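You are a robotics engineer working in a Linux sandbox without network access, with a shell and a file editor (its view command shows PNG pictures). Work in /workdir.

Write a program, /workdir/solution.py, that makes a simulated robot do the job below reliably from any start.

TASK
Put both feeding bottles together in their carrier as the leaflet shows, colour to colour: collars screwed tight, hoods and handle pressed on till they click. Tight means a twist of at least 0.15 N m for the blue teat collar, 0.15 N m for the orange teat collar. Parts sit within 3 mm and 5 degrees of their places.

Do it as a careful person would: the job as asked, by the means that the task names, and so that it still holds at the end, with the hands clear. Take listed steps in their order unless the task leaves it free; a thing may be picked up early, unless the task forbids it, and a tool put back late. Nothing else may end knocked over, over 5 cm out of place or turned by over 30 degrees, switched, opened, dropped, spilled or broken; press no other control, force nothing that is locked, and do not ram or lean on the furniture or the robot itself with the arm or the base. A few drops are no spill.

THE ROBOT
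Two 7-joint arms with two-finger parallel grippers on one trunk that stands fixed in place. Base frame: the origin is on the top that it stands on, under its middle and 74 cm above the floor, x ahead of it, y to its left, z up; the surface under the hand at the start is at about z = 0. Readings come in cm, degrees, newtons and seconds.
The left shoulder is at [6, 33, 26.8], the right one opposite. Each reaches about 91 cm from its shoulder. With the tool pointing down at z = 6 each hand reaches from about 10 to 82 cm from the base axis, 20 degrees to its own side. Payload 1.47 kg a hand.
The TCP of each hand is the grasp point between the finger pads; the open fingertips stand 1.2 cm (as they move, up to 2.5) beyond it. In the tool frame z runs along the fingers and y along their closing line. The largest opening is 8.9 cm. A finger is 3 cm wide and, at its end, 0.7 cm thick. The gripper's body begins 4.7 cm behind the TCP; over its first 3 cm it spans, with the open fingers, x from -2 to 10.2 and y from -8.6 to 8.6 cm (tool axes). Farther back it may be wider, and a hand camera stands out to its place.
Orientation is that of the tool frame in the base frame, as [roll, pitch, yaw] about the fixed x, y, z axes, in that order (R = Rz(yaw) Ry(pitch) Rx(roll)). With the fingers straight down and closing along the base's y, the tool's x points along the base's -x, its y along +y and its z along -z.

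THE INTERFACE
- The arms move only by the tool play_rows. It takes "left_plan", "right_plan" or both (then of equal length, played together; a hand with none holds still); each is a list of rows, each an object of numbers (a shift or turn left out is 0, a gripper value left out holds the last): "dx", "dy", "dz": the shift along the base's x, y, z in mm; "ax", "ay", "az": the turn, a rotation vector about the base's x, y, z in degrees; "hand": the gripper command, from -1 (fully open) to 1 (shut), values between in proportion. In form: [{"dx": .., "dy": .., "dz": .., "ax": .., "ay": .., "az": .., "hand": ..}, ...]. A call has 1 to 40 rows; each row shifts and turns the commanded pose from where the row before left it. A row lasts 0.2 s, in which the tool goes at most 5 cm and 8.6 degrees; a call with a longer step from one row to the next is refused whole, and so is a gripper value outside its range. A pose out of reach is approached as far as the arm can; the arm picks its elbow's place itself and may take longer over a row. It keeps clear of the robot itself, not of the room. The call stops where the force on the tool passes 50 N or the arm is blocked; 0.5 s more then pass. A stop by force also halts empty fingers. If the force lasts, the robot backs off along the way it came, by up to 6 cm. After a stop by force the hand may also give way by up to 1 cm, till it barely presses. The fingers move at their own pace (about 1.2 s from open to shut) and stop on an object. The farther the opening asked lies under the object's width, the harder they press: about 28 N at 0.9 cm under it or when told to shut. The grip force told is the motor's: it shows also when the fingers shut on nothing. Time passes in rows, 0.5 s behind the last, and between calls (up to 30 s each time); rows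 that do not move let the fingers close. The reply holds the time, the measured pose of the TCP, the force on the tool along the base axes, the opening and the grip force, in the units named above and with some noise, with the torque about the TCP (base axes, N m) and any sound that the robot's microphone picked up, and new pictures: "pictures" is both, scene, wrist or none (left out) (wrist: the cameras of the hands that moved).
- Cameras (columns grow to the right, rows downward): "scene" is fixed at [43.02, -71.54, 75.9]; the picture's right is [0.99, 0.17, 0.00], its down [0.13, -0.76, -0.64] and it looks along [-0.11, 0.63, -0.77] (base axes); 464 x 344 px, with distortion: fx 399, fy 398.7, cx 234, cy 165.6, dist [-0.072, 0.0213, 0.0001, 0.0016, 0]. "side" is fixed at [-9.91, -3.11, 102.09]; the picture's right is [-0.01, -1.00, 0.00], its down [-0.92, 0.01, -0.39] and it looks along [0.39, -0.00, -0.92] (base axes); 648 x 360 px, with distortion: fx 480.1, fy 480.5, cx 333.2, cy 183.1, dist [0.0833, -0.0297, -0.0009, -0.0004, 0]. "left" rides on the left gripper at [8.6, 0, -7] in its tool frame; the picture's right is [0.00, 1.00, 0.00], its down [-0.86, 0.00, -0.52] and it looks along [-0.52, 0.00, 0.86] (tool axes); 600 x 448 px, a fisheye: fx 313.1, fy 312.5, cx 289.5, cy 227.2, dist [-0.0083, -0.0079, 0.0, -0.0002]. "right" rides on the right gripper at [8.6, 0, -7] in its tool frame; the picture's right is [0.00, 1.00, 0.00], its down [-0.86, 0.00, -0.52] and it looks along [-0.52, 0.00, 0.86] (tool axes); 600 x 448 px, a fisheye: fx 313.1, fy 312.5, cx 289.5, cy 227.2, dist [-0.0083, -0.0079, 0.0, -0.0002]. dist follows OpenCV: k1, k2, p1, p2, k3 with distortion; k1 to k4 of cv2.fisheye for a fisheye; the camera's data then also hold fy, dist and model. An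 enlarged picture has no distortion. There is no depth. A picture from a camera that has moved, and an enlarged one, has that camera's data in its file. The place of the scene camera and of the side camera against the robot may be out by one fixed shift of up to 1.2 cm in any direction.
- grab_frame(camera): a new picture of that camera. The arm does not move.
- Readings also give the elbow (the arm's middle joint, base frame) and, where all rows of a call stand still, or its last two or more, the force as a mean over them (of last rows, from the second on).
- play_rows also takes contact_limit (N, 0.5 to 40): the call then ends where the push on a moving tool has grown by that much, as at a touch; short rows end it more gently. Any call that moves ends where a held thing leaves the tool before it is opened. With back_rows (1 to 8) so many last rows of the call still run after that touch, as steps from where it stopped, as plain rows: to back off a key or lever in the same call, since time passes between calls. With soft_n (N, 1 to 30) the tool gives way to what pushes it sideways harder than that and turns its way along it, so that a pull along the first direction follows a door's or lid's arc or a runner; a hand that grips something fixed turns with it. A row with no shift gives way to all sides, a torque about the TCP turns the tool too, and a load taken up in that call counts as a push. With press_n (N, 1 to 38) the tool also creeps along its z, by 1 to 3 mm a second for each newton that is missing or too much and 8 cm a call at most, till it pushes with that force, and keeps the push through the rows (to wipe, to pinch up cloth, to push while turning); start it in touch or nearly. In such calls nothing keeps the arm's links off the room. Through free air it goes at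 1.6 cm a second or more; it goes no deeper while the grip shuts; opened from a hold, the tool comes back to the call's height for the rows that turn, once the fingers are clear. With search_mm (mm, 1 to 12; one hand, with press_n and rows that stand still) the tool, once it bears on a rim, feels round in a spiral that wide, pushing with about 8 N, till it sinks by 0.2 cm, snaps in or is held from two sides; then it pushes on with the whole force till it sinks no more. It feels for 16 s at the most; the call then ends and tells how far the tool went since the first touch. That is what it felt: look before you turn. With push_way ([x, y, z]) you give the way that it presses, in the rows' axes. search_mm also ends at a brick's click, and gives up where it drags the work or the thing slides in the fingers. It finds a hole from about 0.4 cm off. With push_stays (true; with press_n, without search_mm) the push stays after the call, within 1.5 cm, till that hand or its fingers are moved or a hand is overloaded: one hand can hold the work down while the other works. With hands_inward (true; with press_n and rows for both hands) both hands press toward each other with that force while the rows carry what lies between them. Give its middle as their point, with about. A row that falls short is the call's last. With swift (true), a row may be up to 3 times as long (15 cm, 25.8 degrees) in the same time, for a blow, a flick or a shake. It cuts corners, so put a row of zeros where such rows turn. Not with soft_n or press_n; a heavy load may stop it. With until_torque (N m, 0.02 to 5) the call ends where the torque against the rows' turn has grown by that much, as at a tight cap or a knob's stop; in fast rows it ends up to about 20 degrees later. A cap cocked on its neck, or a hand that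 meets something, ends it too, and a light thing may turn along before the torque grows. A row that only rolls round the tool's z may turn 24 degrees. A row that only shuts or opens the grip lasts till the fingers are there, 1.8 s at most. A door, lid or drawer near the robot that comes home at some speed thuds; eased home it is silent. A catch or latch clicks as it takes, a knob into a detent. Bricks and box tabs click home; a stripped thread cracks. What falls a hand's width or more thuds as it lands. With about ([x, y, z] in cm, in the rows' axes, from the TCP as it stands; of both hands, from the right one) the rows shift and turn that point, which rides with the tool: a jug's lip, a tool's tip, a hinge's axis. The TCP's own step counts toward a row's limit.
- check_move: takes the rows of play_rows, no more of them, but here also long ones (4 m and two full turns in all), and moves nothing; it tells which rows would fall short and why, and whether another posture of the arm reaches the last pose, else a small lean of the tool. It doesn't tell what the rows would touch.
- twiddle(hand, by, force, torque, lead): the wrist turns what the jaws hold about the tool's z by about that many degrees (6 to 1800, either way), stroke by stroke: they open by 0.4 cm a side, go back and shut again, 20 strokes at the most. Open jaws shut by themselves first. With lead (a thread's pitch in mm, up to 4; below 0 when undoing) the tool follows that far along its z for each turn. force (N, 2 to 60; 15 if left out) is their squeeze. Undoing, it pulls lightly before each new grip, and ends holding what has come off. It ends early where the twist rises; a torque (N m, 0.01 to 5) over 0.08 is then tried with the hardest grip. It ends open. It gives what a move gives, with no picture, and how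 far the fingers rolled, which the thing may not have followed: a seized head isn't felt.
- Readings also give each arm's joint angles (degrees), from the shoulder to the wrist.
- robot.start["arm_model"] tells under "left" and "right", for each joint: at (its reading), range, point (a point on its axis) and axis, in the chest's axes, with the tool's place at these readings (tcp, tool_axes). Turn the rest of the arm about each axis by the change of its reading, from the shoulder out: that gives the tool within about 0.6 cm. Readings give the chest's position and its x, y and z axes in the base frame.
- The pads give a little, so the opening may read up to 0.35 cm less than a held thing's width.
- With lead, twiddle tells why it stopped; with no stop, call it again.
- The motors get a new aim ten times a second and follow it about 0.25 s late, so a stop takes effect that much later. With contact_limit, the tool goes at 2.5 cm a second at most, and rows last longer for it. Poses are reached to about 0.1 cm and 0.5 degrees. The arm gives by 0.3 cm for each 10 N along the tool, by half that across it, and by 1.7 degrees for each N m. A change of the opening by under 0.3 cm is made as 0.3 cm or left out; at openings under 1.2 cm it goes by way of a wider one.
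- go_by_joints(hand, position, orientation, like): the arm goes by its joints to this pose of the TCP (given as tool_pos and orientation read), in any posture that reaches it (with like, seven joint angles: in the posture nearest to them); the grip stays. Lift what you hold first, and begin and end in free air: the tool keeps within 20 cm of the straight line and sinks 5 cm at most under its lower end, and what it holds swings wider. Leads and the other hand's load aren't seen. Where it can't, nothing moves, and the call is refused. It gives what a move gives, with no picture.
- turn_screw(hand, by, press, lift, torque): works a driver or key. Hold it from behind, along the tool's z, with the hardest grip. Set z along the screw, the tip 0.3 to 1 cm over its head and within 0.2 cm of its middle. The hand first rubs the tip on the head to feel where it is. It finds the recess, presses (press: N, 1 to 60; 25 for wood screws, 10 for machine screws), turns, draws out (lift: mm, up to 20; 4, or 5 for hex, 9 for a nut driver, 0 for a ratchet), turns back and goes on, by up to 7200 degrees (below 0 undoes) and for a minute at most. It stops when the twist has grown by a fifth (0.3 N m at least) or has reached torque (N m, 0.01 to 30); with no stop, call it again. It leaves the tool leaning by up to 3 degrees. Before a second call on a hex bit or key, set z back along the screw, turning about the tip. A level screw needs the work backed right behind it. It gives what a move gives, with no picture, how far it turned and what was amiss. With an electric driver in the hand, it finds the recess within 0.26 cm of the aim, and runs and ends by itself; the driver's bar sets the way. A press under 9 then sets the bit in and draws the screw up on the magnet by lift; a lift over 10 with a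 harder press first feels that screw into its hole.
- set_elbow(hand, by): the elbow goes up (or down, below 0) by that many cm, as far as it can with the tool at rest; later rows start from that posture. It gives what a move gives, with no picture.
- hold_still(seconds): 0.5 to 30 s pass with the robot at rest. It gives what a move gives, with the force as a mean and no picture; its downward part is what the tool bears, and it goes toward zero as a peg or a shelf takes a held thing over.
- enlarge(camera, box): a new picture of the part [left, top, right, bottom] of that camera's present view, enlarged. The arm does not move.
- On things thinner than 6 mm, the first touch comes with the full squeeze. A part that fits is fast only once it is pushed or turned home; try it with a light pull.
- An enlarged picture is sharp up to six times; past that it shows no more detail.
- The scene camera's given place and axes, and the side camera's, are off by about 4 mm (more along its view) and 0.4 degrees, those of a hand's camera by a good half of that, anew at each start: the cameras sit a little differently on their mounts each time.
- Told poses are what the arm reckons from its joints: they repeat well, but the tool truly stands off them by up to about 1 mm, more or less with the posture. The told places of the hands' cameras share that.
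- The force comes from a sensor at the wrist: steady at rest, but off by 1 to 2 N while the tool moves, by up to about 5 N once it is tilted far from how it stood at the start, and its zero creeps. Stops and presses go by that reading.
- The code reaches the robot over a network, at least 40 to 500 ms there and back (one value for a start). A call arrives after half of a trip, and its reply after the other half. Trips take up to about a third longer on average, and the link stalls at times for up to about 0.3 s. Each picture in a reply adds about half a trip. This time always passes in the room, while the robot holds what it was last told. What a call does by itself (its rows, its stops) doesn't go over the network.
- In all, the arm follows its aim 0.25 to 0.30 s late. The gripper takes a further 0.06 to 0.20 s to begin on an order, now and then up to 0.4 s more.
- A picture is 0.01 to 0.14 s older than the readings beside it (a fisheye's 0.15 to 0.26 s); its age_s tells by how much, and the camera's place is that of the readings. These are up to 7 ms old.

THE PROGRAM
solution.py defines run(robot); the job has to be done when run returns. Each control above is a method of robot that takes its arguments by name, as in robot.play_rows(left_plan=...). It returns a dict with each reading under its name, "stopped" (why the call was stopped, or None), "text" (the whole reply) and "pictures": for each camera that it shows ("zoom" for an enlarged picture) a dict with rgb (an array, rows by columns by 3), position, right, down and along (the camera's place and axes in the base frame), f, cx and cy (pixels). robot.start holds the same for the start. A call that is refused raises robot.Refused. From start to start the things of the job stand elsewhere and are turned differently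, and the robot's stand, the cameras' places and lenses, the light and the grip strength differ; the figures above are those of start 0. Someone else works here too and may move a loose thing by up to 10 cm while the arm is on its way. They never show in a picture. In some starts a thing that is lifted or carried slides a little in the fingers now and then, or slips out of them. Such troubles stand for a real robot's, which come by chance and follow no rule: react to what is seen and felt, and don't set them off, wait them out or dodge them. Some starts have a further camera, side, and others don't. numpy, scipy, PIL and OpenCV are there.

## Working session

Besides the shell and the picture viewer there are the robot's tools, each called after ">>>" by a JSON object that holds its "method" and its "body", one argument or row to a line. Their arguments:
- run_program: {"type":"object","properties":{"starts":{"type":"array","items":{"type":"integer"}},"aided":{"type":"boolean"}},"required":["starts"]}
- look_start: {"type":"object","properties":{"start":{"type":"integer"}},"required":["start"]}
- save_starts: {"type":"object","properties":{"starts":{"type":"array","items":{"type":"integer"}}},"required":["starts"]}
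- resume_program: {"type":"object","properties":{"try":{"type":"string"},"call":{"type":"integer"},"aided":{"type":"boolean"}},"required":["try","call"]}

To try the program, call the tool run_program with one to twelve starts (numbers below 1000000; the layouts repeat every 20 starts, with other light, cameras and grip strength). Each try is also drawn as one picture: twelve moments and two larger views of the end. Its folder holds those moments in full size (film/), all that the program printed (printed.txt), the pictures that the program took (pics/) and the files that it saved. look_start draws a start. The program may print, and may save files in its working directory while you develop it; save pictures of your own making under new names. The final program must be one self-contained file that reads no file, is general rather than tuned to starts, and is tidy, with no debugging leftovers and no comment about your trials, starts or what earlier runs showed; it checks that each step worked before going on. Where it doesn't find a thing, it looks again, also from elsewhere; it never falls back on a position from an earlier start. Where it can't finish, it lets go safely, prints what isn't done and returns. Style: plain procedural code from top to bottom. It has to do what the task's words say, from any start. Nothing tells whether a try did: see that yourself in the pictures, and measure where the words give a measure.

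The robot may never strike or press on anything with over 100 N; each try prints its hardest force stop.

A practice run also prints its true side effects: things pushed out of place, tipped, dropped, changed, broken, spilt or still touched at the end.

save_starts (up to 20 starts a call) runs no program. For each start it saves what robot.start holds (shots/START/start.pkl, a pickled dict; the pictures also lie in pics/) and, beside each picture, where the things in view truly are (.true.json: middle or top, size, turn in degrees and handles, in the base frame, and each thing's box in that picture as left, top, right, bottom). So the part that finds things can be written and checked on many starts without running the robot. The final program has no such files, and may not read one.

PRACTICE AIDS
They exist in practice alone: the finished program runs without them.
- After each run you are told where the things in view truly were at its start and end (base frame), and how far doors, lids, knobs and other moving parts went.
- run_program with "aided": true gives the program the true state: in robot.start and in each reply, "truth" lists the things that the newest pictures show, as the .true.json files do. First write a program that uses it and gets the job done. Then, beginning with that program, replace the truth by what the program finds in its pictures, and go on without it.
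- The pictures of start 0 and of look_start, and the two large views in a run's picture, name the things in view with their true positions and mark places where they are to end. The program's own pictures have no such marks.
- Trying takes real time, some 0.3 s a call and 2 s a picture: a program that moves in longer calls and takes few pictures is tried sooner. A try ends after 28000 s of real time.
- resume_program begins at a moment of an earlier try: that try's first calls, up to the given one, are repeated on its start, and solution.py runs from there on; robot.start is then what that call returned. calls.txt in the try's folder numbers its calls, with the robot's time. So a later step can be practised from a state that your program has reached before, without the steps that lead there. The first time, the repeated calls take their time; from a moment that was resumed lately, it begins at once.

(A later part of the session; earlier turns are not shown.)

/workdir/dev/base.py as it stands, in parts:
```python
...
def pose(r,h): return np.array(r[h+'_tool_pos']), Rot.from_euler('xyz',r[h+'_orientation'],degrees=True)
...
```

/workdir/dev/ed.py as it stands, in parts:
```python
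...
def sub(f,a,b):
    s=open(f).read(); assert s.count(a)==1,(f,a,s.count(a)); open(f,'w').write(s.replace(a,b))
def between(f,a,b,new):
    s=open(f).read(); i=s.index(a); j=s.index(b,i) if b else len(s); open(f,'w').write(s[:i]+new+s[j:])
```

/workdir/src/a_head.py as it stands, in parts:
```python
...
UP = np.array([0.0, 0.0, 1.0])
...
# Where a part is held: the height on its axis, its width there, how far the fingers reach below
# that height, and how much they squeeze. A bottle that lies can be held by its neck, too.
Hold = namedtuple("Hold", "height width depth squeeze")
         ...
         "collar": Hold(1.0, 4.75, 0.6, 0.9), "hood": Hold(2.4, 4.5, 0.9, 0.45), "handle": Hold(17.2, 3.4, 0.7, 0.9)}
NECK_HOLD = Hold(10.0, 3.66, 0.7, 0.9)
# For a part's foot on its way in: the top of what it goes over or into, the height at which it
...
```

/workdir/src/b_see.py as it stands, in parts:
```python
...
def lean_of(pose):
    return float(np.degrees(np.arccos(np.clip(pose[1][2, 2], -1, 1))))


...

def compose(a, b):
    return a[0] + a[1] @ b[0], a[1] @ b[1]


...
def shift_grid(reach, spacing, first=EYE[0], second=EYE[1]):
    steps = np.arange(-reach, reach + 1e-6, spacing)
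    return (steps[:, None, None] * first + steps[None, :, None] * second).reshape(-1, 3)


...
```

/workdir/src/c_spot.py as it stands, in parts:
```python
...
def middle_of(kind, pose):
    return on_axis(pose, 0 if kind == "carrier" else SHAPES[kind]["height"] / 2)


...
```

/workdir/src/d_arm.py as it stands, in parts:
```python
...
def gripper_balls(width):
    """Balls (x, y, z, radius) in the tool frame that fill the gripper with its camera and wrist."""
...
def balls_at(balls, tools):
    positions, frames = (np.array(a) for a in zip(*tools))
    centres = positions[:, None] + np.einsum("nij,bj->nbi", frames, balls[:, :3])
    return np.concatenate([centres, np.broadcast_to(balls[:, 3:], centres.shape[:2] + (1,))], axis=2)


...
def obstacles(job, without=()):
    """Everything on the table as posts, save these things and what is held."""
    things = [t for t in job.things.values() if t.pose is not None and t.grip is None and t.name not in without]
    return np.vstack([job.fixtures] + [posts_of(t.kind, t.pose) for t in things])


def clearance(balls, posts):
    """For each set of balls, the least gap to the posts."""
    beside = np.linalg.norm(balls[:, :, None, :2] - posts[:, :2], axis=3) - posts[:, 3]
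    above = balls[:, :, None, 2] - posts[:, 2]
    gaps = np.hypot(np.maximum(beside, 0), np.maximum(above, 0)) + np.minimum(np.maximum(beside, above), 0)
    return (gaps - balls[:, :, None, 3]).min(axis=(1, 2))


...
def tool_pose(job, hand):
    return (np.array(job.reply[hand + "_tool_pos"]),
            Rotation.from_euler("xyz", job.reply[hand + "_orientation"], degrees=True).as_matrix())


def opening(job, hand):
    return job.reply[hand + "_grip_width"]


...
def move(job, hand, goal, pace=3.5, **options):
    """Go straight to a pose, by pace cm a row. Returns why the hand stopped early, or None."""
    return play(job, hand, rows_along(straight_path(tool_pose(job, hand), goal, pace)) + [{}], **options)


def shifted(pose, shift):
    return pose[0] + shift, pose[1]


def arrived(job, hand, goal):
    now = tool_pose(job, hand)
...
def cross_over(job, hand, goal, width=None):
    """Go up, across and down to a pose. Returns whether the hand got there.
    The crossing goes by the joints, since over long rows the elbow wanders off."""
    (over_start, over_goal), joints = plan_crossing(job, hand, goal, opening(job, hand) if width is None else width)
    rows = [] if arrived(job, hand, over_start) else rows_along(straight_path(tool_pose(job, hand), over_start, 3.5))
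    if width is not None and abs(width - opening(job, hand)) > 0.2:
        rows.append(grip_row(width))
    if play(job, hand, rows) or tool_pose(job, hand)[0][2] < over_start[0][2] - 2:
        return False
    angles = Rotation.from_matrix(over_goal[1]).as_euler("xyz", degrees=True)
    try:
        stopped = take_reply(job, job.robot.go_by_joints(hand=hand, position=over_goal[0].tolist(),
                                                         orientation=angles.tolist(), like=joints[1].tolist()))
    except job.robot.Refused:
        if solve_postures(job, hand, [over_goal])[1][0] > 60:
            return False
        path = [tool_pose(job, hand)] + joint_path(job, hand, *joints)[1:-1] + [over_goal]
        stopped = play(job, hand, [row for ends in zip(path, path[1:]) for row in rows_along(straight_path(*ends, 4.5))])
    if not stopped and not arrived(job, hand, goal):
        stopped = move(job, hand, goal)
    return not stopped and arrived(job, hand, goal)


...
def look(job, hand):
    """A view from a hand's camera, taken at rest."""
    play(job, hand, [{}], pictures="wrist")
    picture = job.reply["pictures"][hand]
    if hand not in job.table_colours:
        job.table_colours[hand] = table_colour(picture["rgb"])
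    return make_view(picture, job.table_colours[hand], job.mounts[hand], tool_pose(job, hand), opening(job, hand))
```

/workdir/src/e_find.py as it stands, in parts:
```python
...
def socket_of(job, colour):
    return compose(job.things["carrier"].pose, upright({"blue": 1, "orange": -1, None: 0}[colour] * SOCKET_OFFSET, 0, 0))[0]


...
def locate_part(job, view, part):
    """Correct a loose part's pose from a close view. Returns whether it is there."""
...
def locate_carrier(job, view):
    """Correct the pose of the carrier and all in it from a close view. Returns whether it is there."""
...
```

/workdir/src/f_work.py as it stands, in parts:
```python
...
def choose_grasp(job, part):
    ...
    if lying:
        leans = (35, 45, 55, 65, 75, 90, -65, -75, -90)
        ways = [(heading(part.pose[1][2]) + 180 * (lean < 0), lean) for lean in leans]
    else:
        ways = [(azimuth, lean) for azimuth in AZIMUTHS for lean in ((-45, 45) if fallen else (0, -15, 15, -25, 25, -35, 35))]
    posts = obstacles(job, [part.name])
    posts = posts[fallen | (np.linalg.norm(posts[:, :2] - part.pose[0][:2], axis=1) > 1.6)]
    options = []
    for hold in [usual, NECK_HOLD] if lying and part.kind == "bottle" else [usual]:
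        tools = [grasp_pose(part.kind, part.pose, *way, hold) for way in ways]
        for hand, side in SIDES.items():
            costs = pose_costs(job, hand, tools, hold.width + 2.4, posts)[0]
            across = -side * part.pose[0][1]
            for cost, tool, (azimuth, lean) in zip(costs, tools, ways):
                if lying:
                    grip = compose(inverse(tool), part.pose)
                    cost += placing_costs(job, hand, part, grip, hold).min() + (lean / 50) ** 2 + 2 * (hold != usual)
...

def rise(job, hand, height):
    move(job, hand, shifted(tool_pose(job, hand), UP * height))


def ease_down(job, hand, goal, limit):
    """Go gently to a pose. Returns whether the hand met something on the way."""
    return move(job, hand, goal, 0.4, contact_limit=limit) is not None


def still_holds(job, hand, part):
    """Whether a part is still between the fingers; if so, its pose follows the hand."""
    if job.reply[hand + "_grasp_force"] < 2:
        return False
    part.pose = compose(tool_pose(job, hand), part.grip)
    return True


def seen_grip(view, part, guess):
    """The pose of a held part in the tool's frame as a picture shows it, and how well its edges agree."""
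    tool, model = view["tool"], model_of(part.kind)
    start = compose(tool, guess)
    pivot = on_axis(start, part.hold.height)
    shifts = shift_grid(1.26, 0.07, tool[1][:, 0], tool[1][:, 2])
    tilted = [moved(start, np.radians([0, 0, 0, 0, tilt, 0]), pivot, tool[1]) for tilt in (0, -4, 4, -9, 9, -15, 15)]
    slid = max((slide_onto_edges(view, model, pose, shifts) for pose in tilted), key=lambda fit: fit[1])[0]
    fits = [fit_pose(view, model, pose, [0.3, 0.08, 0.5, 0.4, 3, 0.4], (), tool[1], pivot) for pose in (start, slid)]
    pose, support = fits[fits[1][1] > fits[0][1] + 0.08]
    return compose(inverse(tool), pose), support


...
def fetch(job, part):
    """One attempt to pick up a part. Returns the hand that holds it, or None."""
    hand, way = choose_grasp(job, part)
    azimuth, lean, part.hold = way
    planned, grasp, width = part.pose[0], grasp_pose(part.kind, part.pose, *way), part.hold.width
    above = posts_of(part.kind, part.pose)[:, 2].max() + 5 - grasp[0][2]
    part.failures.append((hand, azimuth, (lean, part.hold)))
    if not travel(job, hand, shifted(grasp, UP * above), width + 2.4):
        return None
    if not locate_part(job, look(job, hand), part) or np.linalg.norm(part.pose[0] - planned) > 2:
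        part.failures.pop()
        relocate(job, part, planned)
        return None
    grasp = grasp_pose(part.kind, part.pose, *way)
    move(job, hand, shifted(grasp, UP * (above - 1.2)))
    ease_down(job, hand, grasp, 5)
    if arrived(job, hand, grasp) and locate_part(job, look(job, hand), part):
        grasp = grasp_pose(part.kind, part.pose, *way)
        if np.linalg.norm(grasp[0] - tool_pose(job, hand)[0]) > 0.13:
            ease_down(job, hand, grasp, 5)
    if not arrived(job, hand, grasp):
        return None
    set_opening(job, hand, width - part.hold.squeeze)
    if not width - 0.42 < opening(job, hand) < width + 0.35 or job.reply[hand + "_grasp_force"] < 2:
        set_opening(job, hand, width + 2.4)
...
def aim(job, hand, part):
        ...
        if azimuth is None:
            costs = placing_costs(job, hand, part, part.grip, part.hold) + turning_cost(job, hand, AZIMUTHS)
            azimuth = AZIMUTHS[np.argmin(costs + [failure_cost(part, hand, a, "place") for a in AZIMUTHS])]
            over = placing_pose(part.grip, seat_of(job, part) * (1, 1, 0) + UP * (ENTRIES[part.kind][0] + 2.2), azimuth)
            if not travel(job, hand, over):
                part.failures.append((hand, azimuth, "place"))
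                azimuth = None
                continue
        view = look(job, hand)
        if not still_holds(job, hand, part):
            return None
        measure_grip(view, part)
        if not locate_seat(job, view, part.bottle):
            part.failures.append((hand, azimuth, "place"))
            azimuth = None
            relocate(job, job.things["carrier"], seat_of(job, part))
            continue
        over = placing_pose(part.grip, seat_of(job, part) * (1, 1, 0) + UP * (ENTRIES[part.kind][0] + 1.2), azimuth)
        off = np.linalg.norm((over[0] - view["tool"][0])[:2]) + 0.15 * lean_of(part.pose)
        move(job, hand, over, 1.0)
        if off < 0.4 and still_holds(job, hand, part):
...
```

```bash
cd /workdir && cat src/c_spot.py src/e_find.py
```

```text
# ---------------------------------------------------------------- spotting things anywhere in a picture

def discs_of(kind):
    """Discs (x, z, radius) that together fill a thing's outline."""
    if kind == "carrier":
        return np.array([(x * SOCKET_OFFSET, 0.3, PLATE_RADIUS) for x in (-1, -0.35, 0.35, 1)]
                        + [(x * SOCKET_OFFSET, 3.4, 3.1) for x in (-1, 1)])
    shape = SHAPES[kind]
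    filled = shape["solid"] * np.arange(shape["solid"].shape[1]) / 50
    bands = np.array_split(np.arange(len(filled)), 8)
    return np.array([(0, band.mean() / 50, filled[band].max()) for band in bands])


def middle_of(kind, pose):
    return on_axis(pose, 0 if kind == "carrier" else SHAPES[kind]["height"] / 2)


def lowest_point(kind, pose):
    tilt = np.radians(lean_of(pose))
    return pose[0][2] + np.min(SHAPES[kind]["corners"] @ (-np.sin(tilt), np.cos(tilt)))


def stances_of(kind, fallen):
    """The ways a thing can rest, as (rotation, height of its origin over the floor, price of that guess)."""
    if kind == "carrier":
        return [(turn(UP, yaw), 0.0, 0.0) for yaw in range(0, 180, 12)]
    stances = [(EYE, HOLDERS[kind][1] - TRAY_TOP if kind in HOLDERS else 0.0, 0.0)]
    if fallen:
        lying = LYING[kind], min(15, int(100 / SHAPES[kind]["height"]))
        for tilt, step in [lying, (180, 360)] if kind in ("collar", "hood") else [lying]:
            height = -lowest_point(kind, (np.zeros(3), turn(EYE[1], tilt)))
            stances += [(turn(UP, yaw) @ turn(EYE[1], tilt), height, 0.05) for yaw in range(0, 360, step)]
    return stances


def colour_shares(view, kind, mask, origins, frame, margin=0.7):
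    """For guesses of a thing's place: the share of the mask inside its outline, and that just outside."""
    discs = discs_of(kind)
    centres = origins[:, None] + np.c_[discs[:, 0], 0 * discs[:, 0], discs[:, 1]] @ frame.T
    around = np.radians(np.arange(0, 360, 30))
    ring = np.c_[np.cos(around), np.sin(around), 0 * around]
    inside = centres[:, :, None] + 0.8 * discs[:, 2, None, None] * (ring[::2] @ frame.T)
    sight = unit(centres.mean(axis=1) - view["eye"])
    across = unit(np.cross(sight, view["axes"][:, 1]))
    outward = ring[:, :1] * across[:, None] + ring[:, 1:2] * np.cross(sight, across)[:, None]
    radial = unit(outward - (outward @ frame[:, 2])[..., None] * frame[:, 2])
    rims = centres[:, None] + discs[:, 2, None] * radial[:, :, None]
    farthest = np.sum(unit(rims - view["eye"]) * outward[:, :, None], axis=3).argmax(axis=2)
    outside = np.take_along_axis(rims, farthest[..., None, None], axis=2)[:, :, 0] + margin * outward
    weights = discs[:, 2] / discs[:, 2].sum()
    return sample(mask, project(view, inside)).mean(axis=2) @ weights, sample(mask, project(view, outside)).mean(axis=1)


def floor_under(view, kind, pose):
    """The height of what a thing rests on: a tray or the table, by the colour around it."""
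    if kind == "carrier":
        return 0.0
    ground = (middle_of(kind, pose) * (1, 1, 0) + shift_grid(SHAPES[kind]["radius"] + 1, 0.4)) + UP * TRAY_TOP
    tray, wood = (sample(view["masks"][name], project(view, ground)).sum() for name in ("tray", "wood"))
    return TRAY_TOP if tray > wood or (kind in HOLDERS and lean_of(pose) < 10) else 0.0


def holder_of(kind, pose):
    """The holder that a part stands in, as a list of bodies."""
    in_holder = kind in HOLDERS and lean_of(pose) < 10 and pose[0][2] < 1.2
    return [(HOLDERS[kind][0], upright(*pose[0][:2], TRAY_TOP))] if in_holder else []


def settle_on_edges(view, kind, pose, reach, others=()):
    """The pose of a resting thing, found within this reach of a guess, and how well its edges agree."""
    model = model_of(kind)
    pose = slide_onto_edges(view, model, pose, shift_grid(reach, 0.1), list(others) + holder_of(kind, pose))[0]
    free_turn = 8 * (kind == "carrier" or 20 < lean_of(pose) < 160)
    return fit_pose(view, model, pose, [0.5, 0.5, 0, 0, 0, free_turn], list(others) + holder_of(kind, pose),
                    pivot=middle_of(kind, pose), reaches=(6, 4, 3, 2, 2) if free_turn else (3, 2, 2))


def settle_askew(view, kind, pose, others):
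    """The pose of a part that rests raised or tilted near a guess, and how well its edges agree."""
    middle, model = middle_of(kind, pose), model_of(kind)
    sight = unit(view["eye"] - middle)
    across = frame_along(sight).T[:2]
    fits = []
    for nearer in (0, 1.2):
        for tilt in [0 * UP] + [np.radians(16) * turn(UP, way)[0] for way in range(0, 360, 60)]:
            guess = moved(pose, np.r_[nearer * sight, tilt], middle, EYE)
            guess = slide_onto_edges(view, model, guess, shift_grid(1.6, 0.1, *across), others)[0]
            fits.append(fit_pose(view, model, guess, [0.6] * 3 + [6] * 3, others, pivot=middle_of(kind, guess)))
    return max(fits, key=lambda fit: fit[1])


def likeness(view, kind, colour, pose, support):
    """How much a picture looks like this thing at this pose: about 1 at best."""
    masks = view["masks"]
    inside, outside = (s[0] for s in colour_shares(view, kind, masks[colour], pose[0][None], pose[1]))
    ground = colour_shares(view, kind, np.maximum(masks["tray"], masks["wood"]), pose[0][None], pose[1], 1.2)[1][0]
    score = 0.55 * (inside - outside) + 0.45 * support - max(0.0, 0.5 - ground)
    middle = middle_of(kind, pose)
    core = sample(masks[colour], project(view, middle + shift_grid(0.3, 0.3))).mean()
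    if kind == "collar":
        return score - 0.25 * core * (abs(unit(middle - view["eye"]) @ pose[1][:, 2]) > 0.88)
    return score - 0.25 * (1 - core) * (kind == "hood")


def without_known(view, colour, things):
    """The view with these things blotted out of a colour's mask."""
    mask = view["masks"][colour].copy()
    for thing in things:
        for ball in part_balls(thing.kind, thing.pose):
            size = view["focal"][0] * (ball[3] + 0.25) / np.linalg.norm(ball[:3] - view["eye"])
            cv2.circle(mask, project(view, ball[:3]).round().astype(int), int(size), 0, -1)
    return dict(view, masks={**view["masks"], colour: mask})


def spot(view, kind, colour, fallen):
    """The likeliest places of a thing in a picture, as (likeness, pose), the best first."""
    mask = view["masks"][colour]
    stride = int(np.clip((1.1 if kind == "carrier" else 0.55) * view["focal"][0] / view["eye"][2], 3, 16))
    seeds = cv2.morphologyEx(mask[::stride, ::stride], cv2.MORPH_CLOSE, np.ones((11, 11), np.uint8))
    rays = rays_through(view, np.argwhere(seeds > 0)[:, ::-1] * float(stride))
    rays = rays[rays[:, 2] < -0.35]
    discs = discs_of(kind)
    fattest = discs[discs[:, 2].argmax()] * (0, 1, 0)
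    guesses = []
    for frame, height, price in stances_of(kind, fallen):
        offset = frame[:, 2] * fattest[1]
        level = height + offset[2] + TRAY_TOP * (kind != "carrier")
        origins = view["eye"] + rays * ((level - view["eye"][2]) / rays[:, 2:]) - offset
        on_table = (origins[:, 0] > -5) & (origins[:, 0] < 66) & (np.abs(origins[:, 1]) < 78)
        origins = origins[on_table & in_sight(view, origins + offset, [])]
        if len(origins):
            inside, outside = colour_shares(view, kind, mask, origins, frame)
            scores = inside - outside - price
            guesses += [(scores[i], (origins[i], frame), height, price) for i in np.argsort(-scores)[:60]]
    found, tried = [], []
    for score, pose, height, price in sorted(guesses, key=lambda guess: -guess[0]):
        middle = on_axis(pose, fattest[1])
        if score < 0.25 or len(tried) > (16 if fallen else 5):
            break
        if any(np.linalg.norm(middle - m) < 2.5 and np.trace(pose[1].T @ f) > 2.7 for m, f in tried):
            continue
        tried.append((middle, pose[1]))
        ray = middle - view["eye"]
        pose = pose[0] + ray * (height + floor_under(view, kind, pose) - pose[0][2]) / ray[2], pose[1]
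        pose, support = settle_on_edges(view, kind, pose, 1.0)
        found.append((likeness(view, kind, colour, pose, support) - price, pose))
    return sorted(found, key=lambda item: -item[0])


def room_limits(views):
    """Posts that stand for the leaning leaflet ahead, and how far the table goes to each hand's side."""
    xs, ys = np.arange(8.0, 76), np.arange(-90.0, 91)
    ground = np.stack(np.meshgrid(xs, ys, [0.0], indexing="ij"), axis=-1)[:, :, 0]
    clear = np.max([sample(view["masks"][name], project(view, ground)) for view in views for name in ("wood", "tray")], 0)
    clear = cv2.morphologyEx((clear > 0.5).astype(np.uint8), cv2.MORPH_OPEN, np.ones((3, 3), np.uint8)) > 0
    ahead = [(max(xs[row].max(), 42), y) for y, row in zip(ys[::3], clear.T[::3]) if row.any() and abs(y) < 55]
    posts = [(x + 2 + depth, y, 2 + 1.4 * depth, 2) for x, y in ahead for depth in range(0, 19, 3)]
    edges = {hand: max(np.median((clear[10:44] * ys * side).max(axis=1)), 52) for hand, side in SIDES.items()}
    return np.array(posts).reshape(-1, 4), edges


# ---------------------------------------------------------------- finding things

def stack_of(job, colour):
    """The parts already in the carrier: those of one bottle, or all."""
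    return [t for t in job.things.values() if t.seated and colour in (t.bottle, None)]


def bodies_near(job, point, without=()):
    """The known bodies that may hide a thing at this point."""
    things = [t for t in job.things.values() if t.pose is not None and t not in without]
    return [body for t in things if np.linalg.norm((t.pose[0] - point)[:2]) < 16
            for body in bodies_at(model_of(t.kind), t.pose)]


def socket_of(job, colour):
    return compose(job.things["carrier"].pose, upright({"blue": 1, "orange": -1, None: 0}[colour] * SOCKET_OFFSET, 0, 0))[0]


def set_carrier(job, pose):
    """Take a new pose for the carrier, which looks the same from both ends, and move its parts along."""
    carrier = job.things["carrier"]
    blue_end = job.blue_end if stack_of(job, None) else np.array([0.02, 1, 0])
    carrier.pose = (pose[0], pose[1] if pose[1][:, 0] @ blue_end > 0 else turn(UP, 180) @ pose[1])
    job.blue_end = carrier.pose[1][:, 0]
    for part in stack_of(job, None):
        part.pose = upright(*socket_of(job, part.bottle)[:2], part.pose[0][2])


def pick_out(job, views, wanted, fallen):
    """Give each wanted thing the place in these views that looks most like it and is not taken."""
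    rivals = [t for t in job.things.values() if t.pose is not None and t.grip is None]
    bulky, offers = job.fixtures[job.fixtures[:, 3] > 1.5], []
    for kind, colour in {(t.kind, t.colour) for t in wanted}:
        for view in views:
            view = without_known(view, colour, [t for t in rivals if t.colour == colour])
            for score, pose in spot(view, kind, colour, fallen):
                offers.append((score - 0.005 * np.linalg.norm((pose[0] - view["eye"])[:2]), kind, colour, pose))
    for score, kind, colour, pose in sorted(offers, key=lambda offer: -offer[0]):
        thing = next((t for t in wanted if t.pose is None and (t.kind, t.colour) == (kind, colour)), None)
        middle = middle_of(kind, pose)
        if thing is None or score < 0.5 or np.any(np.linalg.norm(bulky[:, :2] - middle[:2], axis=1) < bulky[:, 3] + 0.5):
            continue
        if all(t.colour != colour or np.linalg.norm(middle - middle_of(t.kind, t.pose)) > 3.6 for t in rivals):
            thing.pose = pose
            rivals.append(thing)
            if kind == "carrier":
                set_carrier(job, pose)
            for holder, place in holder_of(kind, pose):
                job.fixtures = np.vstack([job.fixtures, posts_of(holder, place)])


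def overlook(point, azimuth, height=33):
    """A tool pose from which the camera has this point of the table well in view."""
    frame = tool_frame(azimuth, -10)
    return np.array([point[0], point[1], height]) + 3 * frame[:, 0] * (1, 1, 0), frame


def hand_near(point):
    return "left" if point[1] > 0 else "right"


def survey(job):
    """Look at both halves of the table and find every thing on it."""
    for hand in sorted(SIDES, key=lambda h: SIDES[h] * tool_pose(job, h)[0][1]):
        cross_over(job, hand, overlook((28, 28 * SIDES[hand]), 0, 35), FULL_OPENING)
    views = [look(job, hand) for hand in SIDES]
    leaflet, job.edges = room_limits(views)
    job.fixtures = np.vstack([job.fixtures, leaflet])
    carrier, *parts = job.things.values()
    for wanted in ([carrier], parts):
        pick_out(job, views, wanted, False)
    for thing in job.things.values():
        if thing.pose is None:
            relocate(job, thing)
    for kind in ("vent", "teat"):
        blue, orange = job.things["blue " + kind], job.things["orange " + kind]
        blue.pose, orange.pose = sorted((blue.pose, orange.pose), key=lambda pose: -pose[0][1])


def find_loaded_carrier(job, view, was):
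    """Look for the carrier with bottles in it round its old pose, by the colours of all of them."""
    carrier, shifts, guesses = job.things["carrier"], shift_grid(12, 0.6), []
    things = [carrier] + [t for t in stack_of(job, None) if t.kind in ("bottle", "hood")]
    for yaw in range(-24, 25, 8):
        set_carrier(job, (was[0], turn(UP, yaw) @ was[1]))
        shares = [colour_shares(view, t.kind, view["masks"][t.colour], t.pose[0] + shifts, t.pose[1]) for t in things]
        scores = sum(inside - outside for inside, outside in shares)
        guesses.append((scores.max(), shifted(carrier.pose, shifts[scores.argmax()])))
    for _, pose in sorted(guesses, key=lambda guess: -guess[0])[:3]:
        set_carrier(job, pose)
        if locate_carrier(job, view):
            return
    set_carrier(job, was)
    carrier.pose = None


def relocate(job, thing, near=None):
    """Search for a thing that is not where it was: first round that place, then over the whole table."""
    was, thing.pose = thing.pose, None
    stations = [((x, side * y), side * azimuth) for side in (1, -1)
                for x, y, azimuth in ((28, 28, 0), (33, 4, -60), (30, 48, 30), (42, 30, 90), (24, 14, -130))]
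    if near is not None:
        stations.sort(key=lambda station: np.linalg.norm(station[0] - near[:2]))
        shoulder = shoulder_of(job, hand_near(near))
        offset = (near - shoulder)[:2]
        point = shoulder[:2] + unit(offset) * np.clip(np.linalg.norm(offset), 24, 55)
        stations = [(point, heading(offset) + roll) for roll in (0, -100 * SIDES[hand_near(near)])] + stations
    for point, azimuth in stations:
        hand, tool = hand_near(point), overlook(point, azimuth, 31)
        if pose_costs(job, hand, [tool], opening(job, hand), obstacles(job))[0][0] > 25:
            continue
        travel(job, hand, tool)
        if thing.kind == "carrier" and stack_of(job, None):
            find_loaded_carrier(job, look(job, hand), was)
        else:
            pick_out(job, [look(job, hand)], [thing], thing.kind != "carrier")
        if thing.pose is not None:
            return
    raise Unfinished(f"the {thing.name} is nowhere to be seen")


def locate_part(job, view, part):
    """Correct a loose part's pose from a close view. Returns whether it is there."""
    others = bodies_near(job, part.pose[0], [part])
    pose, support = settle_on_edges(view, part.kind, part.pose, 1.3, others)
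    if support < 0.65:
        askew = settle_askew(view, part.kind, part.pose, others)
        pose, support = askew if askew[1] > 0.72 else (pose, support)
    if support < 0.4 or support + likeness(view, part.kind, part.colour, pose, support) < 1:
        return False
    part.pose = pose
    return True


def locate_carrier(job, view):
    """Correct the pose of the carrier and all in it from a close view. Returns whether it is there."""
    carrier, parts = job.things["carrier"], stack_of(job, None)
    model = model_of("carrier") + [(t.kind, compose(inverse(carrier.pose), t.pose)) for t in parts]
    others = bodies_near(job, carrier.pose[0], parts + [carrier])
    pose, support = carrier.pose, 0.0
    for yaw in (0, -6, 6, -12, 12, -19, 19, -27, 27):
        guess = carrier.pose[0], turn(UP, yaw) @ carrier.pose[1]
        guess = slide_onto_edges(view, model, guess, shift_grid(1.2 + abs(yaw) / 10, 0.12 if yaw else 0.08), others)[0]
        fit = fit_pose(view, model, guess, [0.5, 0.5, 0, 0, 0, 4], others, reaches=(6, 4, 3, 2, 2))
        if fit[1] > support + 0.08:
            pose, support = fit
        if support > 0.62:
            break
    if support < 0.45:
        return False
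    set_carrier(job, pose)
    return True


def locate_seat(job, view, colour):
    """Correct the carrier's pose and then that of one bottle with its parts, which has some play in it.
    Returns whether either is there. A level hand sees too little of the carrier to judge it."""
    carrier_seen = view["tool"][1][2, 2] > -0.35 or locate_carrier(job, view)
    parts = stack_of(job, colour) if colour else []
    if not parts:
        return carrier_seen
    base = parts[0].pose
    model = [(t.kind, compose(inverse(base), t.pose)) for t in parts]
    pose, support = fit_pose(view, model, base, [0.1, 0.1, 0, 0, 0, 0], bodies_near(job, base[0], parts))
    if support < 0.5 or np.linalg.norm(pose[0] - base[0]) > 0.3:
        return carrier_seen
    for part in parts:
        part.pose = shifted(part.pose, pose[0] - base[0])
    return True


def face_carrier(job, hand, point):
    """A view of this point of the carrier from one of its long sides."""
    sides = [job.things["carrier"].pose[1][:, 1] * side for side in (-1, 1)]
    tools = [(point * (1, 1, 0) + 6 * side + 25 * UP, tool_frame(heading(side), 15)) for side in sides]
    travel(job, hand, tools[pose_costs(job, hand, tools, opening(job, hand), obstacles(job))[0].argmin()])
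    return look(job, hand)


def calibrate(job, hand):
    """Learn how a hand's camera sits, by looking at the carrier from two sides and two heights."""
    carrier = job.things["carrier"]
    for _ in range(4):
        centre, views = carrier.pose[0], []
        bearing = heading(centre - shoulder_of(job, hand))
        for roll, height in ((85, 22), (85, 11), (-85, 11), (-85, 22)):
            tool = centre + UP * height, tool_frame(bearing + SIDES[hand] * roll, 0)
            if height > 15 or pose_costs(job, hand, [tool], FULL_OPENING, obstacles(job))[0][0] < 10:
                travel(job, hand, tool, FULL_OPENING)
                views.append(look(job, hand))
        mount, pose, agreement = fit_mount(views, carrier.pose)
        if agreement > 0.6:
            job.mounts[hand] = mount
            set_carrier(job, pose)
            return
        relocate(job, carrier, centre)
    raise Unfinished(f"the {hand} camera could not be calibrated")
```

```bash
cd /workdir && cat dev/probe.py dev/mk.sh dev/mkdrop.sh dev/ed.py dev/summ.py dev/brief.sh; ls runs | tail -20
```

```text
# ======== dev probe (not part of the final program)
import pickle as _pk, sys as _sys, time as _tm
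np.set_printoptions(precision=2, suppress=True, linewidth=220)
_LOG = []
_G = {}
_REC = []
def _log(*a):
    _LOG.append(' '.join(str(x) for x in a))
class _Spy:
    def __init__(self, robot):
        self._r = robot; self.start = robot.start; self.Refused = robot.Refused; self.n = 0; self.truth = robot.start.get('truth')
        _REC.append(('start', {}, robot.start))
    def __getattr__(self, name):
        def call(**k):
            self.n += 1
            try:
                r = getattr(self._r, name)(**k)
            except self._r.Refused as e:
                _REC.append((name, k, str(e))); _log('  #%d %s REFUSED %s' % (self.n, name, e)); raise
            _REC.append((name, k, r))
            if r.get('truth') and r.get('pictures'): self.truth = _G['truth'] = r['truth']
            h = k.get('hand') or ('left' if 'left_plan' in k else 'right')
            if h + '_tool_pos' in r:
                ex = {q: v for q, v in r.items() if not q.startswith(('left_', 'right_', 'chest', 'pictures', 'text', 'time_s', 'stopped', 'truth', 'left joints', 'right joints', 'head pan'))}
                opt = {q: v for q, v in k.items() if not q.endswith('_plan') and q not in ('hand', 'position', 'orientation', 'like')}
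                _log('  #%d t%.0f %s%s n%d %s p%s o%s F%s Tz%.2f w%.2f/%.0f J%s %s %s' % (self.n, r['time_s'], h[0], '' if name == 'play_rows' else ' ' + name, len(k.get(h + '_plan', [])), opt or '', r[h + '_tool_pos'], r[h + '_orientation'][1:], np.round(r.get(h + '_mean force', r[h + '_ft_force']), 1).tolist(), r[h + '_torque'][2], r[h + '_grip_width'], r[h + '_grasp_force'], [int(x) for x in r[h + '_joint angles']], 'STOP ' + r['stopped'][:110] if r['stopped'] else '', ex or ''))
            return r
        return call
def _fmt(x):
    if isinstance(x, tuple) and len(x) == 2 and isinstance(x[1], np.ndarray) and x[1].shape == (3, 3):
        return '<%s l%.1f h%.0f>' % (x[0], lean_of(x), heading(x[1][:, 2] if 1 < lean_of(x) < 179 else x[1][:, 0]))
    if isinstance(x, SimpleNamespace): return getattr(x, 'name', '')
    if isinstance(x, dict): return ''
    if isinstance(x, (tuple, list)): return '(' + ','.join(_fmt(y) for y in x[:4]) + ')'
    if isinstance(x, (float, np.floating)): return '%.2f' % x
    if isinstance(x, np.ndarray): return str(x) if x.size < 9 else 'arr'
    return str(x)
_NAMES = {'bottle': 'feeding bottle', 'vent': 'vent tube', 'teat': 'teat', 'collar': 'teat collar', 'hood': 'bottle hood', 'handle': 'carrier handle', 'carrier': 'bottle carrier'}
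def _err(name, a):
    if not _G.get('truth') or name not in ('locate_part', 'locate_carrier', 'locate_seat', 'measure_grip', 'measure_seat'): return ''
    job = a[0]
    if name == 'locate_seat' and not (a[2] and stack_of(job, a[2])): return ''
    t = job.things['carrier'] if name == 'locate_carrier' else stack_of(job, a[2])[0] if name == 'locate_seat' else a[-1]
    if t.pose is None: return ''
    mid = on_axis(t.pose, 1.7 if t.kind == 'carrier' else SHAPES[t.kind]['height'] / 2)
    c = [x for x in _G['truth'] if x['name'] in (_NAMES[t.kind], t.colour + ' ' + _NAMES[t.kind])]
    if not c: return 'ERR unseen'
    x = min(c, key=lambda x: np.linalg.norm(mid - x['centre']))
    return 'ERR %s %s tilt %.0f/%s' % (t.kind, ' '.join('%.2f' % e for e in mid - x['centre']), lean_of(t.pose), x['tilt'])
def _trace(name, enter=False):
    f = globals().get(name)
    if f is None: return
    def g(*a, **k):
        s = '%s(%s)' % (name, ' '.join(filter(None, (_fmt(x) for x in a))))
        if enter: _log('>>', s)
        if name == 'measure_grip': g0 = a[1].grip
        try:
            r = f(*a, **k)
            if name == 'measure_grip': r = max(np.linalg.norm(on_axis(g0, h) - on_axis(a[1].grip, h)) for h in (0, SHAPES[a[1].kind]['height']))
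        except Exception as e:
            _log('!!', s, repr(e)); raise
        if not enter or r is not None: _log('<<' if enter else ' =', s[:150], '->', _fmt(r), _err(name, a))
        return r
    globals()[name] = g
for _n in 'survey calibrate fetch put_in fit_part run_down take_hold twist_tight aim tighten press_home relocate set_down'.split(): _trace(_n, True)
for _n in 'fit_mount locate_part locate_carrier locate_seat measure_grip measure_seat choose_grasp seen_grip settle_askew choose_hold'.split(): _trace(_n)
_run = run
def run(robot):
    t0 = _tm.time()
    try:
        _run(_Spy(robot))
    finally:
        _log('real %.0f cpu %.0f' % (_tm.time() - t0, _tm.process_time()))
        if '_OFFLINE' not in globals():
            open('log.txt', 'w').write('\n'.join(_LOG) + '\n'); _pk.dump(_REC, open('rec.pkl', 'wb'))
#!/bin/bash
cd /workdir; cat src/*.py dev/probe.py > solution.py; python3 -c "import ast;ast.parse(open('solution.py').read())" && echo built
#!/bin/bash
# usage: mkdrop.sh SEED "dict"
cd /workdir; (cat src/*.py dev/probe.py dev/drop.py; echo "_SEED = $1"; echo "_RATE = $2") > solution.py; python3 -c "import ast;ast.parse(open('solution.py').read())" && echo built
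A,B,C,D,E,F=['/workdir/src/'+n for n in 'a_head.py b_see.py c_spot.py d_arm.py e_find.py f_work.py'.split()]
def sub(f,a,b):
    s=open(f).read(); assert s.count(a)==1,(f,a,s.count(a)); open(f,'w').write(s.replace(a,b))
def between(f,a,b,new):
    s=open(f).read(); i=s.index(a); j=s.index(b,i) if b else len(s); open(f,'w').write(s[:i]+new+s[j:])
import sys,re,glob,numpy as np,pickle
from collections import defaultdict
E=defaultdict(list)
for d in sorted(glob.glob(f'/workdir/runs/{sys.argv[1]}_start*'),key=lambda d:int(d.split('start')[1])):
    L=open(d+'/log.txt').read().split('\n'); ev=[]; last=''
    for l in L:
        if l.startswith('  #'):
            last=l.split()[0]
            m=re.search(r"'heard': '([^']*)'",l)
            if m and m[1]!='snap': ev.append(f"{last}:{m[1]}"+(re.search(r"press_n': (\d+)",l)[1] if 'press_n' in l else ''))
            if 'search_mm' in l: ev.append(last+':search')
            if 'REFUSED' in l: ev.append(last+':'+l.split('REFUSED')[1][:100])
            if 'leant' in l: ev.append(last+':LEANT')
            if 'out of reach' in l: ev.append(last+':reach')
            if 'STOP' in l and 'as much as was asked' not in l and 'torque' not in l.split('STOP')[1] and 'it sank and' not in l: ev.append(last+':'+re.sub(r'stopped in row \d+ \([a-z ]*\): ','',l.split('STOP')[1])[:70])
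            continue
        m=re.match(r' = (\w+)\((.*?)\).* ERR (\w+) (\S+) (\S+) (\S+) tilt',l)
        if m:
            e=np.array(m.group(4,5,6),float); E[m[1],m[3]].append(e)
            if abs(e).max()>0.35: ev.append(f'{last}:{m[1]} {m[3]} err {e}')
        m=re.match(r' = measure_grip\((.*?)\) -> (\S+)',l)
        if m and float(m[2])>0.3: ev.append(f'{last}:slid {m[1]} {m[2]}')
        m=re.match(r' = seen_grip\((\w+ ?\w*).*,([0-9.]+)\)',l)
        if m and float(m[2])<0.5: ev.append(f'{last}:gripsup {m[1]} {m[2]}')
        if l.startswith('DROP plan') or l.startswith('<< put_in'): continue
        if l.startswith('DROP'): ev.append(last+':'+re.sub(r' \[.*?\] .*?(\d*)\)?\]$',r' t\1',l))
        if '>> relocate' in l: ev.append(last+':reloc')
        if '-> False' in l or l.startswith('!! fit_part') or l.startswith('!! t') or l.startswith('!! p'): ev.append(last+':'+l.strip()[:80])
        m=re.match(r' = choose_grasp.*-> \((\w).*,(-?\d+),\((\S+?),',l)
        if m and abs(int(m[2]))>35: ev.append(f'G{m[1]}{m[2]}/{m[3][:4]}')
        if l.startswith('<< twist_tight'): ev.append('twist '+l.split('->')[1].strip())
        if l.startswith('real'): ev.append(l)
    n=sum(l.startswith('>> fetch') for l in L)
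    print(d.split('/')[-1],'fetches',n,' | '.join(ev))
if len(sys.argv)>2:
  for k,v in sorted(E.items()): v=np.array(v); print(k,len(v),'med',np.median(v,0).round(2),'rms xy %.2f z %.2f'%(np.sqrt(np.mean(v[:,:2]**2)),np.sqrt(np.mean(v[:,2]**2))),'p90 %.2f'%np.percentile(np.hypot(*v[:,:2].T),90))
#!/bin/bash
# brief.sh RUN_startS pattern nlines
grep -A${3:-40} -m1 "$2" runs/$1/log.txt | sed -E "s/ Tz[-0-9.]+//; s/ J\[[^]]*\]//; s/stopped in row ([0-9]+) \([a-z ]*\): the force on the tool changed.*/touch r\1/; s/\{'contact_limit': ([0-9]+)\}/cl\1/; s/\{'pictures': '([a-z]+)'\}/PIC/; s/go_by_joints n0/J/; s/ t[0-9]+ / /; s/, /,/g" | cut -c1-${4:-150}
023_start44
023_start45
023_start46
023_start48
023_start49
023_start55
024_start42
024_start43
024_start44
024_start46
024_start48
024_start55
025_start46
025_start50
025_start51
025_start52
025_start54
025_start55
025_start56
025_start57
```

```bash
cd /workdir && grep -n "STOP" runs/025_start57/log.txt | cut -c1-330 | tail -12; echo; grep -n "choose_grasp" runs/025_start57/log.txt | tail -14 | cut -c1-200; echo; grep -n "choose_grasp" runs/025_start51/log.txt | tail -14 | cut -c1-200; cat tmp/t42.py
```

```text
96:  #58 t126 l n12 {'contact_limit': 4} p[21.62, -1.41, 8.84] o[47.4, 79.7] F[1.3, -0.3, 1.8] Tz-0.19 w5.18/27 J[76, -8, -20, 160, 107, 29, 35] STOP stopped in row 12 (left hand): the force on the tool changed by as much as was asked; the commanded pose now l 
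133:  #77 t166 r n12 {'contact_limit': 4} p[31.88, -6.54, 8.32] o[1.5, -90.0] F[0.1, -0.2, 0.1] Tz0.01 w5.15/28 J[40, -4, 4, 149, 2, 33, 133] STOP stopped in row 12 (right hand): the force on the tool changed by as much as was asked; the commanded pose now  
169:  #95 t199 r n20 {'contact_limit': 4} p[32.02, -6.48, 13.98] o[0.2, -100.0] F[-0.4, -0.3, 0.4] Tz0.01 w1.80/20 J[43, -11, 2, 144, 1, 46, 144] STOP stopped in row 20 (right hand): the force on the tool changed by as much as was asked; the commanded pose now  
217:  #123 t253 r n4  p[21.22, 4.23, 12.62] o[-34.7, -5.4] F[-0.1, -0.8, 2.9] Tz-0.05 w4.25/1 J[74, -2, 8, 142, -47, 50, 122] STOP stopped in row 4 (right hand): the force on the tool passed its limit at 67 N (the readings are from after the {'stops so far': '1, the hardest at 67 N'}

30: = choose_grasp(blue bottle) -> (left,(220,0,(7.00,5.20,1.40,0.90))) 
65: = choose_grasp(blue bottle) -> (left,(180.00,45,(7.00,5.20,1.40,0.90))) 
107: = choose_grasp(orange bottle) -> (right,(200,0,(7.00,5.20,1.40,0.90))) 
144: = choose_grasp(orange vent) -> (right,(240,0,(7.20,1.80,0.60,0.90))) 
180: = choose_grasp(blue vent) -> (left,(0,0,(7.20,1.80,0.60,0.90))) 
207: = choose_grasp(blue vent) -> (left,(180.00,45,(7.20,1.80,0.60,0.90))) 
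212: = choose_grasp(blue vent) -> (right,(180.00,45,(7.20,1.80,0.60,0.90))) 
219: = choose_grasp(blue vent) -> (left,(180.00,45,(7.20,1.80,0.60,0.90))) 
225:!! choose_grasp(blue vent) Unfinished('the blue vent lies where it cannot be taken')

30: = choose_grasp(blue bottle) -> (left,(230,0,(7.00,5.20,1.40,0.90))) 
57: = choose_grasp(blue bottle) -> (left,(360.00,-90,(7.00,5.20,1.40,0.90))) 
65: = choose_grasp(blue bottle) -> (left,(0.00,-65,(7.00,5.20,1.40,0.90))) 
74: = choose_grasp(blue bottle) -> (left,(0.00,-75,(7.00,5.20,1.40,0.90))) 
82: = choose_grasp(blue bottle) -> (left,(180.00,55,(7.00,5.20,1.40,0.90))) 
91: = choose_grasp(blue bottle) -> (left,(180.00,65,(7.00,5.20,1.40,0.90))) 
99: = choose_grasp(blue bottle) -> (left,(360.00,-90,(7.00,5.20,1.40,0.90))) 
108: = choose_grasp(blue bottle) -> (left,(0.00,-90,(10.00,3.66,0.70,0.90))) 
116: = choose_grasp(blue bottle) -> (left,(-180.00,55,(10.00,3.66,0.70,0.90))) 
125: = choose_grasp(blue bottle) -> (left,(0.00,-65,(7.00,5.20,1.40,0.90))) 
134: = choose_grasp(blue bottle) -> (left,(-180.00,45,(10.00,3.66,0.70,0.90))) 
143: = choose_grasp(blue bottle) -> (left,(360.00,-75,(10.00,3.66,0.70,0.90))) 
import sys; sys.path.insert(0,'/workdir/dev')
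from fits import *
for run in sys.argv[1:]:
    c,job,v=list(cases([run],['relocate']))[-1]
    t=job.things[c['arg'][0]]; t.pose=None; pick_out(job,[v],[t],True); t.failures=[]; out=[]
    t0=time.time()
    for i in range(4):
        h,(a,l,hold)=choose_grasp(job,t); t.failures.append((h,a,(l,hold)))
        tool=grasp_pose(t.kind,t.pose,a,l,hold)
        out.append('%s l%d h%.0f clr%.1f'%(h[0],l,hold.height,clearance(balls_at(gripper_balls(hold.width+2.4),[tool]),obstacles(job,[t.name]))[0]))
    print(run,t.name,out,'%.1fs'%((time.time()-t0)/4))
for c,job,v in cases(['024_start44'],['over_stack','take_hold','aim']):
    if c['n'] in (334,342,363,368,431):
        for t in job.things.values():
            if t.grip is not None: t.pose=compose(v['tool'],t.grip)
        ok=locate_carrier(job,v); print(c['n'],ok,truth_of(v['truth'],job.things['carrier'])[0])
```

```bash
cd /workdir && python3 - <<'E'
import pickle
R=pickle.load(open('runs/025_start50/rec.pkl','rb'))
last=None
for i,(n,k,r) in enumerate(R):
    if isinstance(r,dict) and r.get('truth') and r.get('pictures'):
        v=[(tuple(round(c,1) for c in x['centre']),x['tilt']) for x in r['truth'] if 'vent' in x['name']]
        if v!=last: print(i,v)
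        last=v
E
```

```text
0 [((42.7, 30.4, 4.6), 0), ((40.7, -28.0, 4.6), 0)]
73 [((42.7, 30.4, 4.6), 0), ((34.8, -5.8, 17.2), 0)]
76 [((42.7, 30.4, 4.6), 0), ((34.8, -5.8, 8.8), 0)]
80 [((34.8, -5.8, 8.8), 0)]
84 [((42.7, 30.4, 4.6), 0), ((34.8, -5.8, 8.8), 0)]
93 [((25.8, 0.9, 17.2), 0), ((34.8, -5.8, 8.8), 0)]
98 [((26.0, 0.9, 8.8), 0), ((34.8, -5.8, 8.8), 0)]
102 [((34.8, -5.8, 8.8), 0)]
112 [((26.0, 0.9, 8.8), 0), ((34.8, -5.8, 8.8), 0)]
118 [((25.9, 0.9, 8.8), 0), ((34.8, -6.0, 8.8), 0)]
157 [((25.9, 0.9, 8.8), 0), ((35.0, -6.0, 8.8), 0)]
187 [((26.1, 0.9, 8.8), 0), ((34.9, -6.0, 8.8), 0)]
195 [((26.1, 0.8, 8.8), 0), ((34.9, -6.0, 8.8), 0)]
206 [((34.9, -6.0, 8.8), 0)]
242 [((35.0, -6.0, 8.8), 0)]
255 [((34.9, -6.0, 8.8), 0)]
264 [((34.9, -6.1, 8.8), 0)]
275 [((34.8, -6.3, 8.8), 0)]
280 [((34.9, -6.3, 8.8), 0)]
295 [((35.0, -6.3, 8.8), 0)]
396 [((35.0, -6.2, 8.8), 0)]
```

```bash
cd /workdir && cat > tmp/e1.py <<'E'
import sys; sys.path.insert(0,'/workdir/dev')
from ed import *
sub(A,'''# that height, and how much they squeeze. A bottle that lies can be held by its neck, too.''','''# that height, and how much they squeeze. A bottle that lies can be held by its neck or low down, too.''')
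sub(A,'''NECK_HOLD = Hold(10.0, 3.66, 0.7, 0.9)''','''OTHER_BOTTLE_HOLDS = [Hold(10.0, 3.66, 0.7, 0.9), Hold(4.6, 5.16, 1.1, 0.9)]''')
sub(F,'''for hold in [usual, NECK_HOLD] if lying and part.kind == "bottle" else [usual]:''','''for hold in [usual] + (OTHER_BOTTLE_HOLDS if lying and part.kind == "bottle" else []):''')
sub(D,'''def shifted(pose, shift):
    return pose[0] + shift, pose[1]


''','''def ease_to(job, hand, goal, limit):
    """Go gently to a pose. Returns whether the hand met something on the way."""
    return move(job, hand, goal, 0.4, contact_limit=limit) is not None


def approach(job, hand, goal):
    """Go straight to a pose: gently, if there is little room. Returns whether the hand met something."""
    if clearance(balls_at(gripper_balls(opening(job, hand)), [goal]), obstacles(job))[0] < 0.8:
        return ease_to(job, hand, goal, 6)
    return move(job, hand, goal) is not None


def rise(job, hand, height):
    move(job, hand, shifted(tool_pose(job, hand), UP * height))


''')
sub(B,'''def compose(a, b):''','''def shifted(pose, shift):
    return pose[0] + shift, pose[1]


def compose(a, b):''')
sub(D,'''        stopped = move(job, hand, goal)
    return not''','''        stopped = approach(job, hand, goal)
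    return not''')
between(F,'def rise(job, hand, height):','def still_holds','')
s=open(F).read().replace('ease_down(','ease_to('); open(F,'w').write(s)
sub(F,'''    if not locate_part(job, look(job, hand), part) or np.linalg.norm(part.pose[0] - planned) > 2:
''','''    view = look(job, hand)
    if np.linalg.norm(middle_of(part.kind, part.pose) - socket_of(job, None)) < 14 and lean_of(part.pose) > 45:
        locate_carrier(job, view)
    if not locate_part(job, view, part) or np.linalg.norm(part.pose[0] - planned) > 2:
''')
sub(F,'''    move(job, hand, shifted(grasp, UP * (above - 1.2)))
    ease_to(job, hand, grasp, 5)
''','''    if not approach(job, hand, shifted(grasp, UP * (above - 1.2))):
        ease_to(job, hand, grasp, 5)
''')
sub(F,'shifts = shift_grid(1.26, 0.07, tool[1][:, 0], tool[1][:, 2])','shifts = shift_grid(2.1 if part.kind == "bottle" else 1.26, 0.07, tool[1][:, 0], tool[1][:, 2])')
E
python3 tmp/e1.py && dev/mk.sh && sed -n 50,66p runs/025_start51/log.txt | cut -c1-200
```

```text
built
<< put_in(left blue bottle) -> False 
  #35 t65 l n2  p[37.03, 12.59, 21.5] o[0.1, -154.6] F[0.2, 0.2, 0.1] Tz0.00 w6.84/0 J[27, -18, 5, 137, 2, 60, -123]  
  #36 t66 l n2  p[37.03, 12.59, 22.51] o[0.1, -154.6] F[0.1, 0.1, -0.1] Tz0.00 w6.84/0 J[27, -18, 5, 136, 2, 62, -123]  
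>> relocate(blue bottle [37.03 12.59 21.5 ])
  #37 t70 l go_by_joints n0  p[39.5, 10.93, 30.96] o[-10.0, -33.3] F[0.0, 0.1, 0.1] Tz-0.01 w6.84/0 J[34, -23, 0, 129, 0, 64, 0]  
  #38 t70 l n1 {'pictures': 'wrist'} p[39.49, 10.94, 30.95] o[-10.0, -33.4] F[0.0, 0.1, 0.1] Tz-0.01 w6.84/0 J[34, -23, 0, 129, 0, 64, 0]  
>> fetch(blue bottle)
 = choose_grasp(blue bottle) -> (left,(360.00,-90,(7.00,5.20,1.40,0.90))) 
  #39 t74 l n1  p[39.49, 10.94, 30.94] o[-10.0, -33.4] F[0.0, 0.1, 0.1] Tz-0.01 w7.63/0 J[34, -23, 0, 129, 0, 64, 0]  
  #40 t76 l go_by_joints n0  p[38.82, 10.62, 10.15] o[0.1, -96.2] F[-0.1, -0.1, 0.3] Tz0.01 w7.63/0 J[36, -1, -2, 142, 0, 39, -61]  
  #41 t76 l n1 {'pictures': 'wrist'} p[38.81, 10.61, 10.14] o[0.1, -96.3] F[0.0, -0.0, 0.3] Tz0.00 w7.63/0 J[36, -1, -2, 142, 0, 39, -61]  
 = locate_part(blue bottle) -> True ERR bottle -0.08 -0.11 0.02 tilt 90/90
  #42 t78 l n2  p[38.83, 10.47, 9.1] o[0.1, -96.3] F[0.0, 0.2, 0.2] Tz0.00 w7.63/0 J[36, 0, -2, 142, 0, 37, -61]  
  #43 t81 l n14 {'contact_limit': 5} p[38.86, 10.58, 5.06] o[0.1, -96.3] F[0.1, 0.3, 1.4] Tz0.00 w7.63/1 J[36, 5, -1, 143, 0, 30, -62] STOP stopped in row 12 (left hand): the force on the tool changed
>> fetch(blue bottle)
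 = choose_grasp(blue bottle) -> (left,(0.00,-65,(7.00,5.20,1.40,0.90))) 
  #44 t83 l n2  p[38.77, 10.63, 10.95] o[0.0, -96.3] F[0.3, -0.3, 0.7] Tz-0.02 w7.63/0 J[35, -3, -1, 141, 0, 41, -61]  
```

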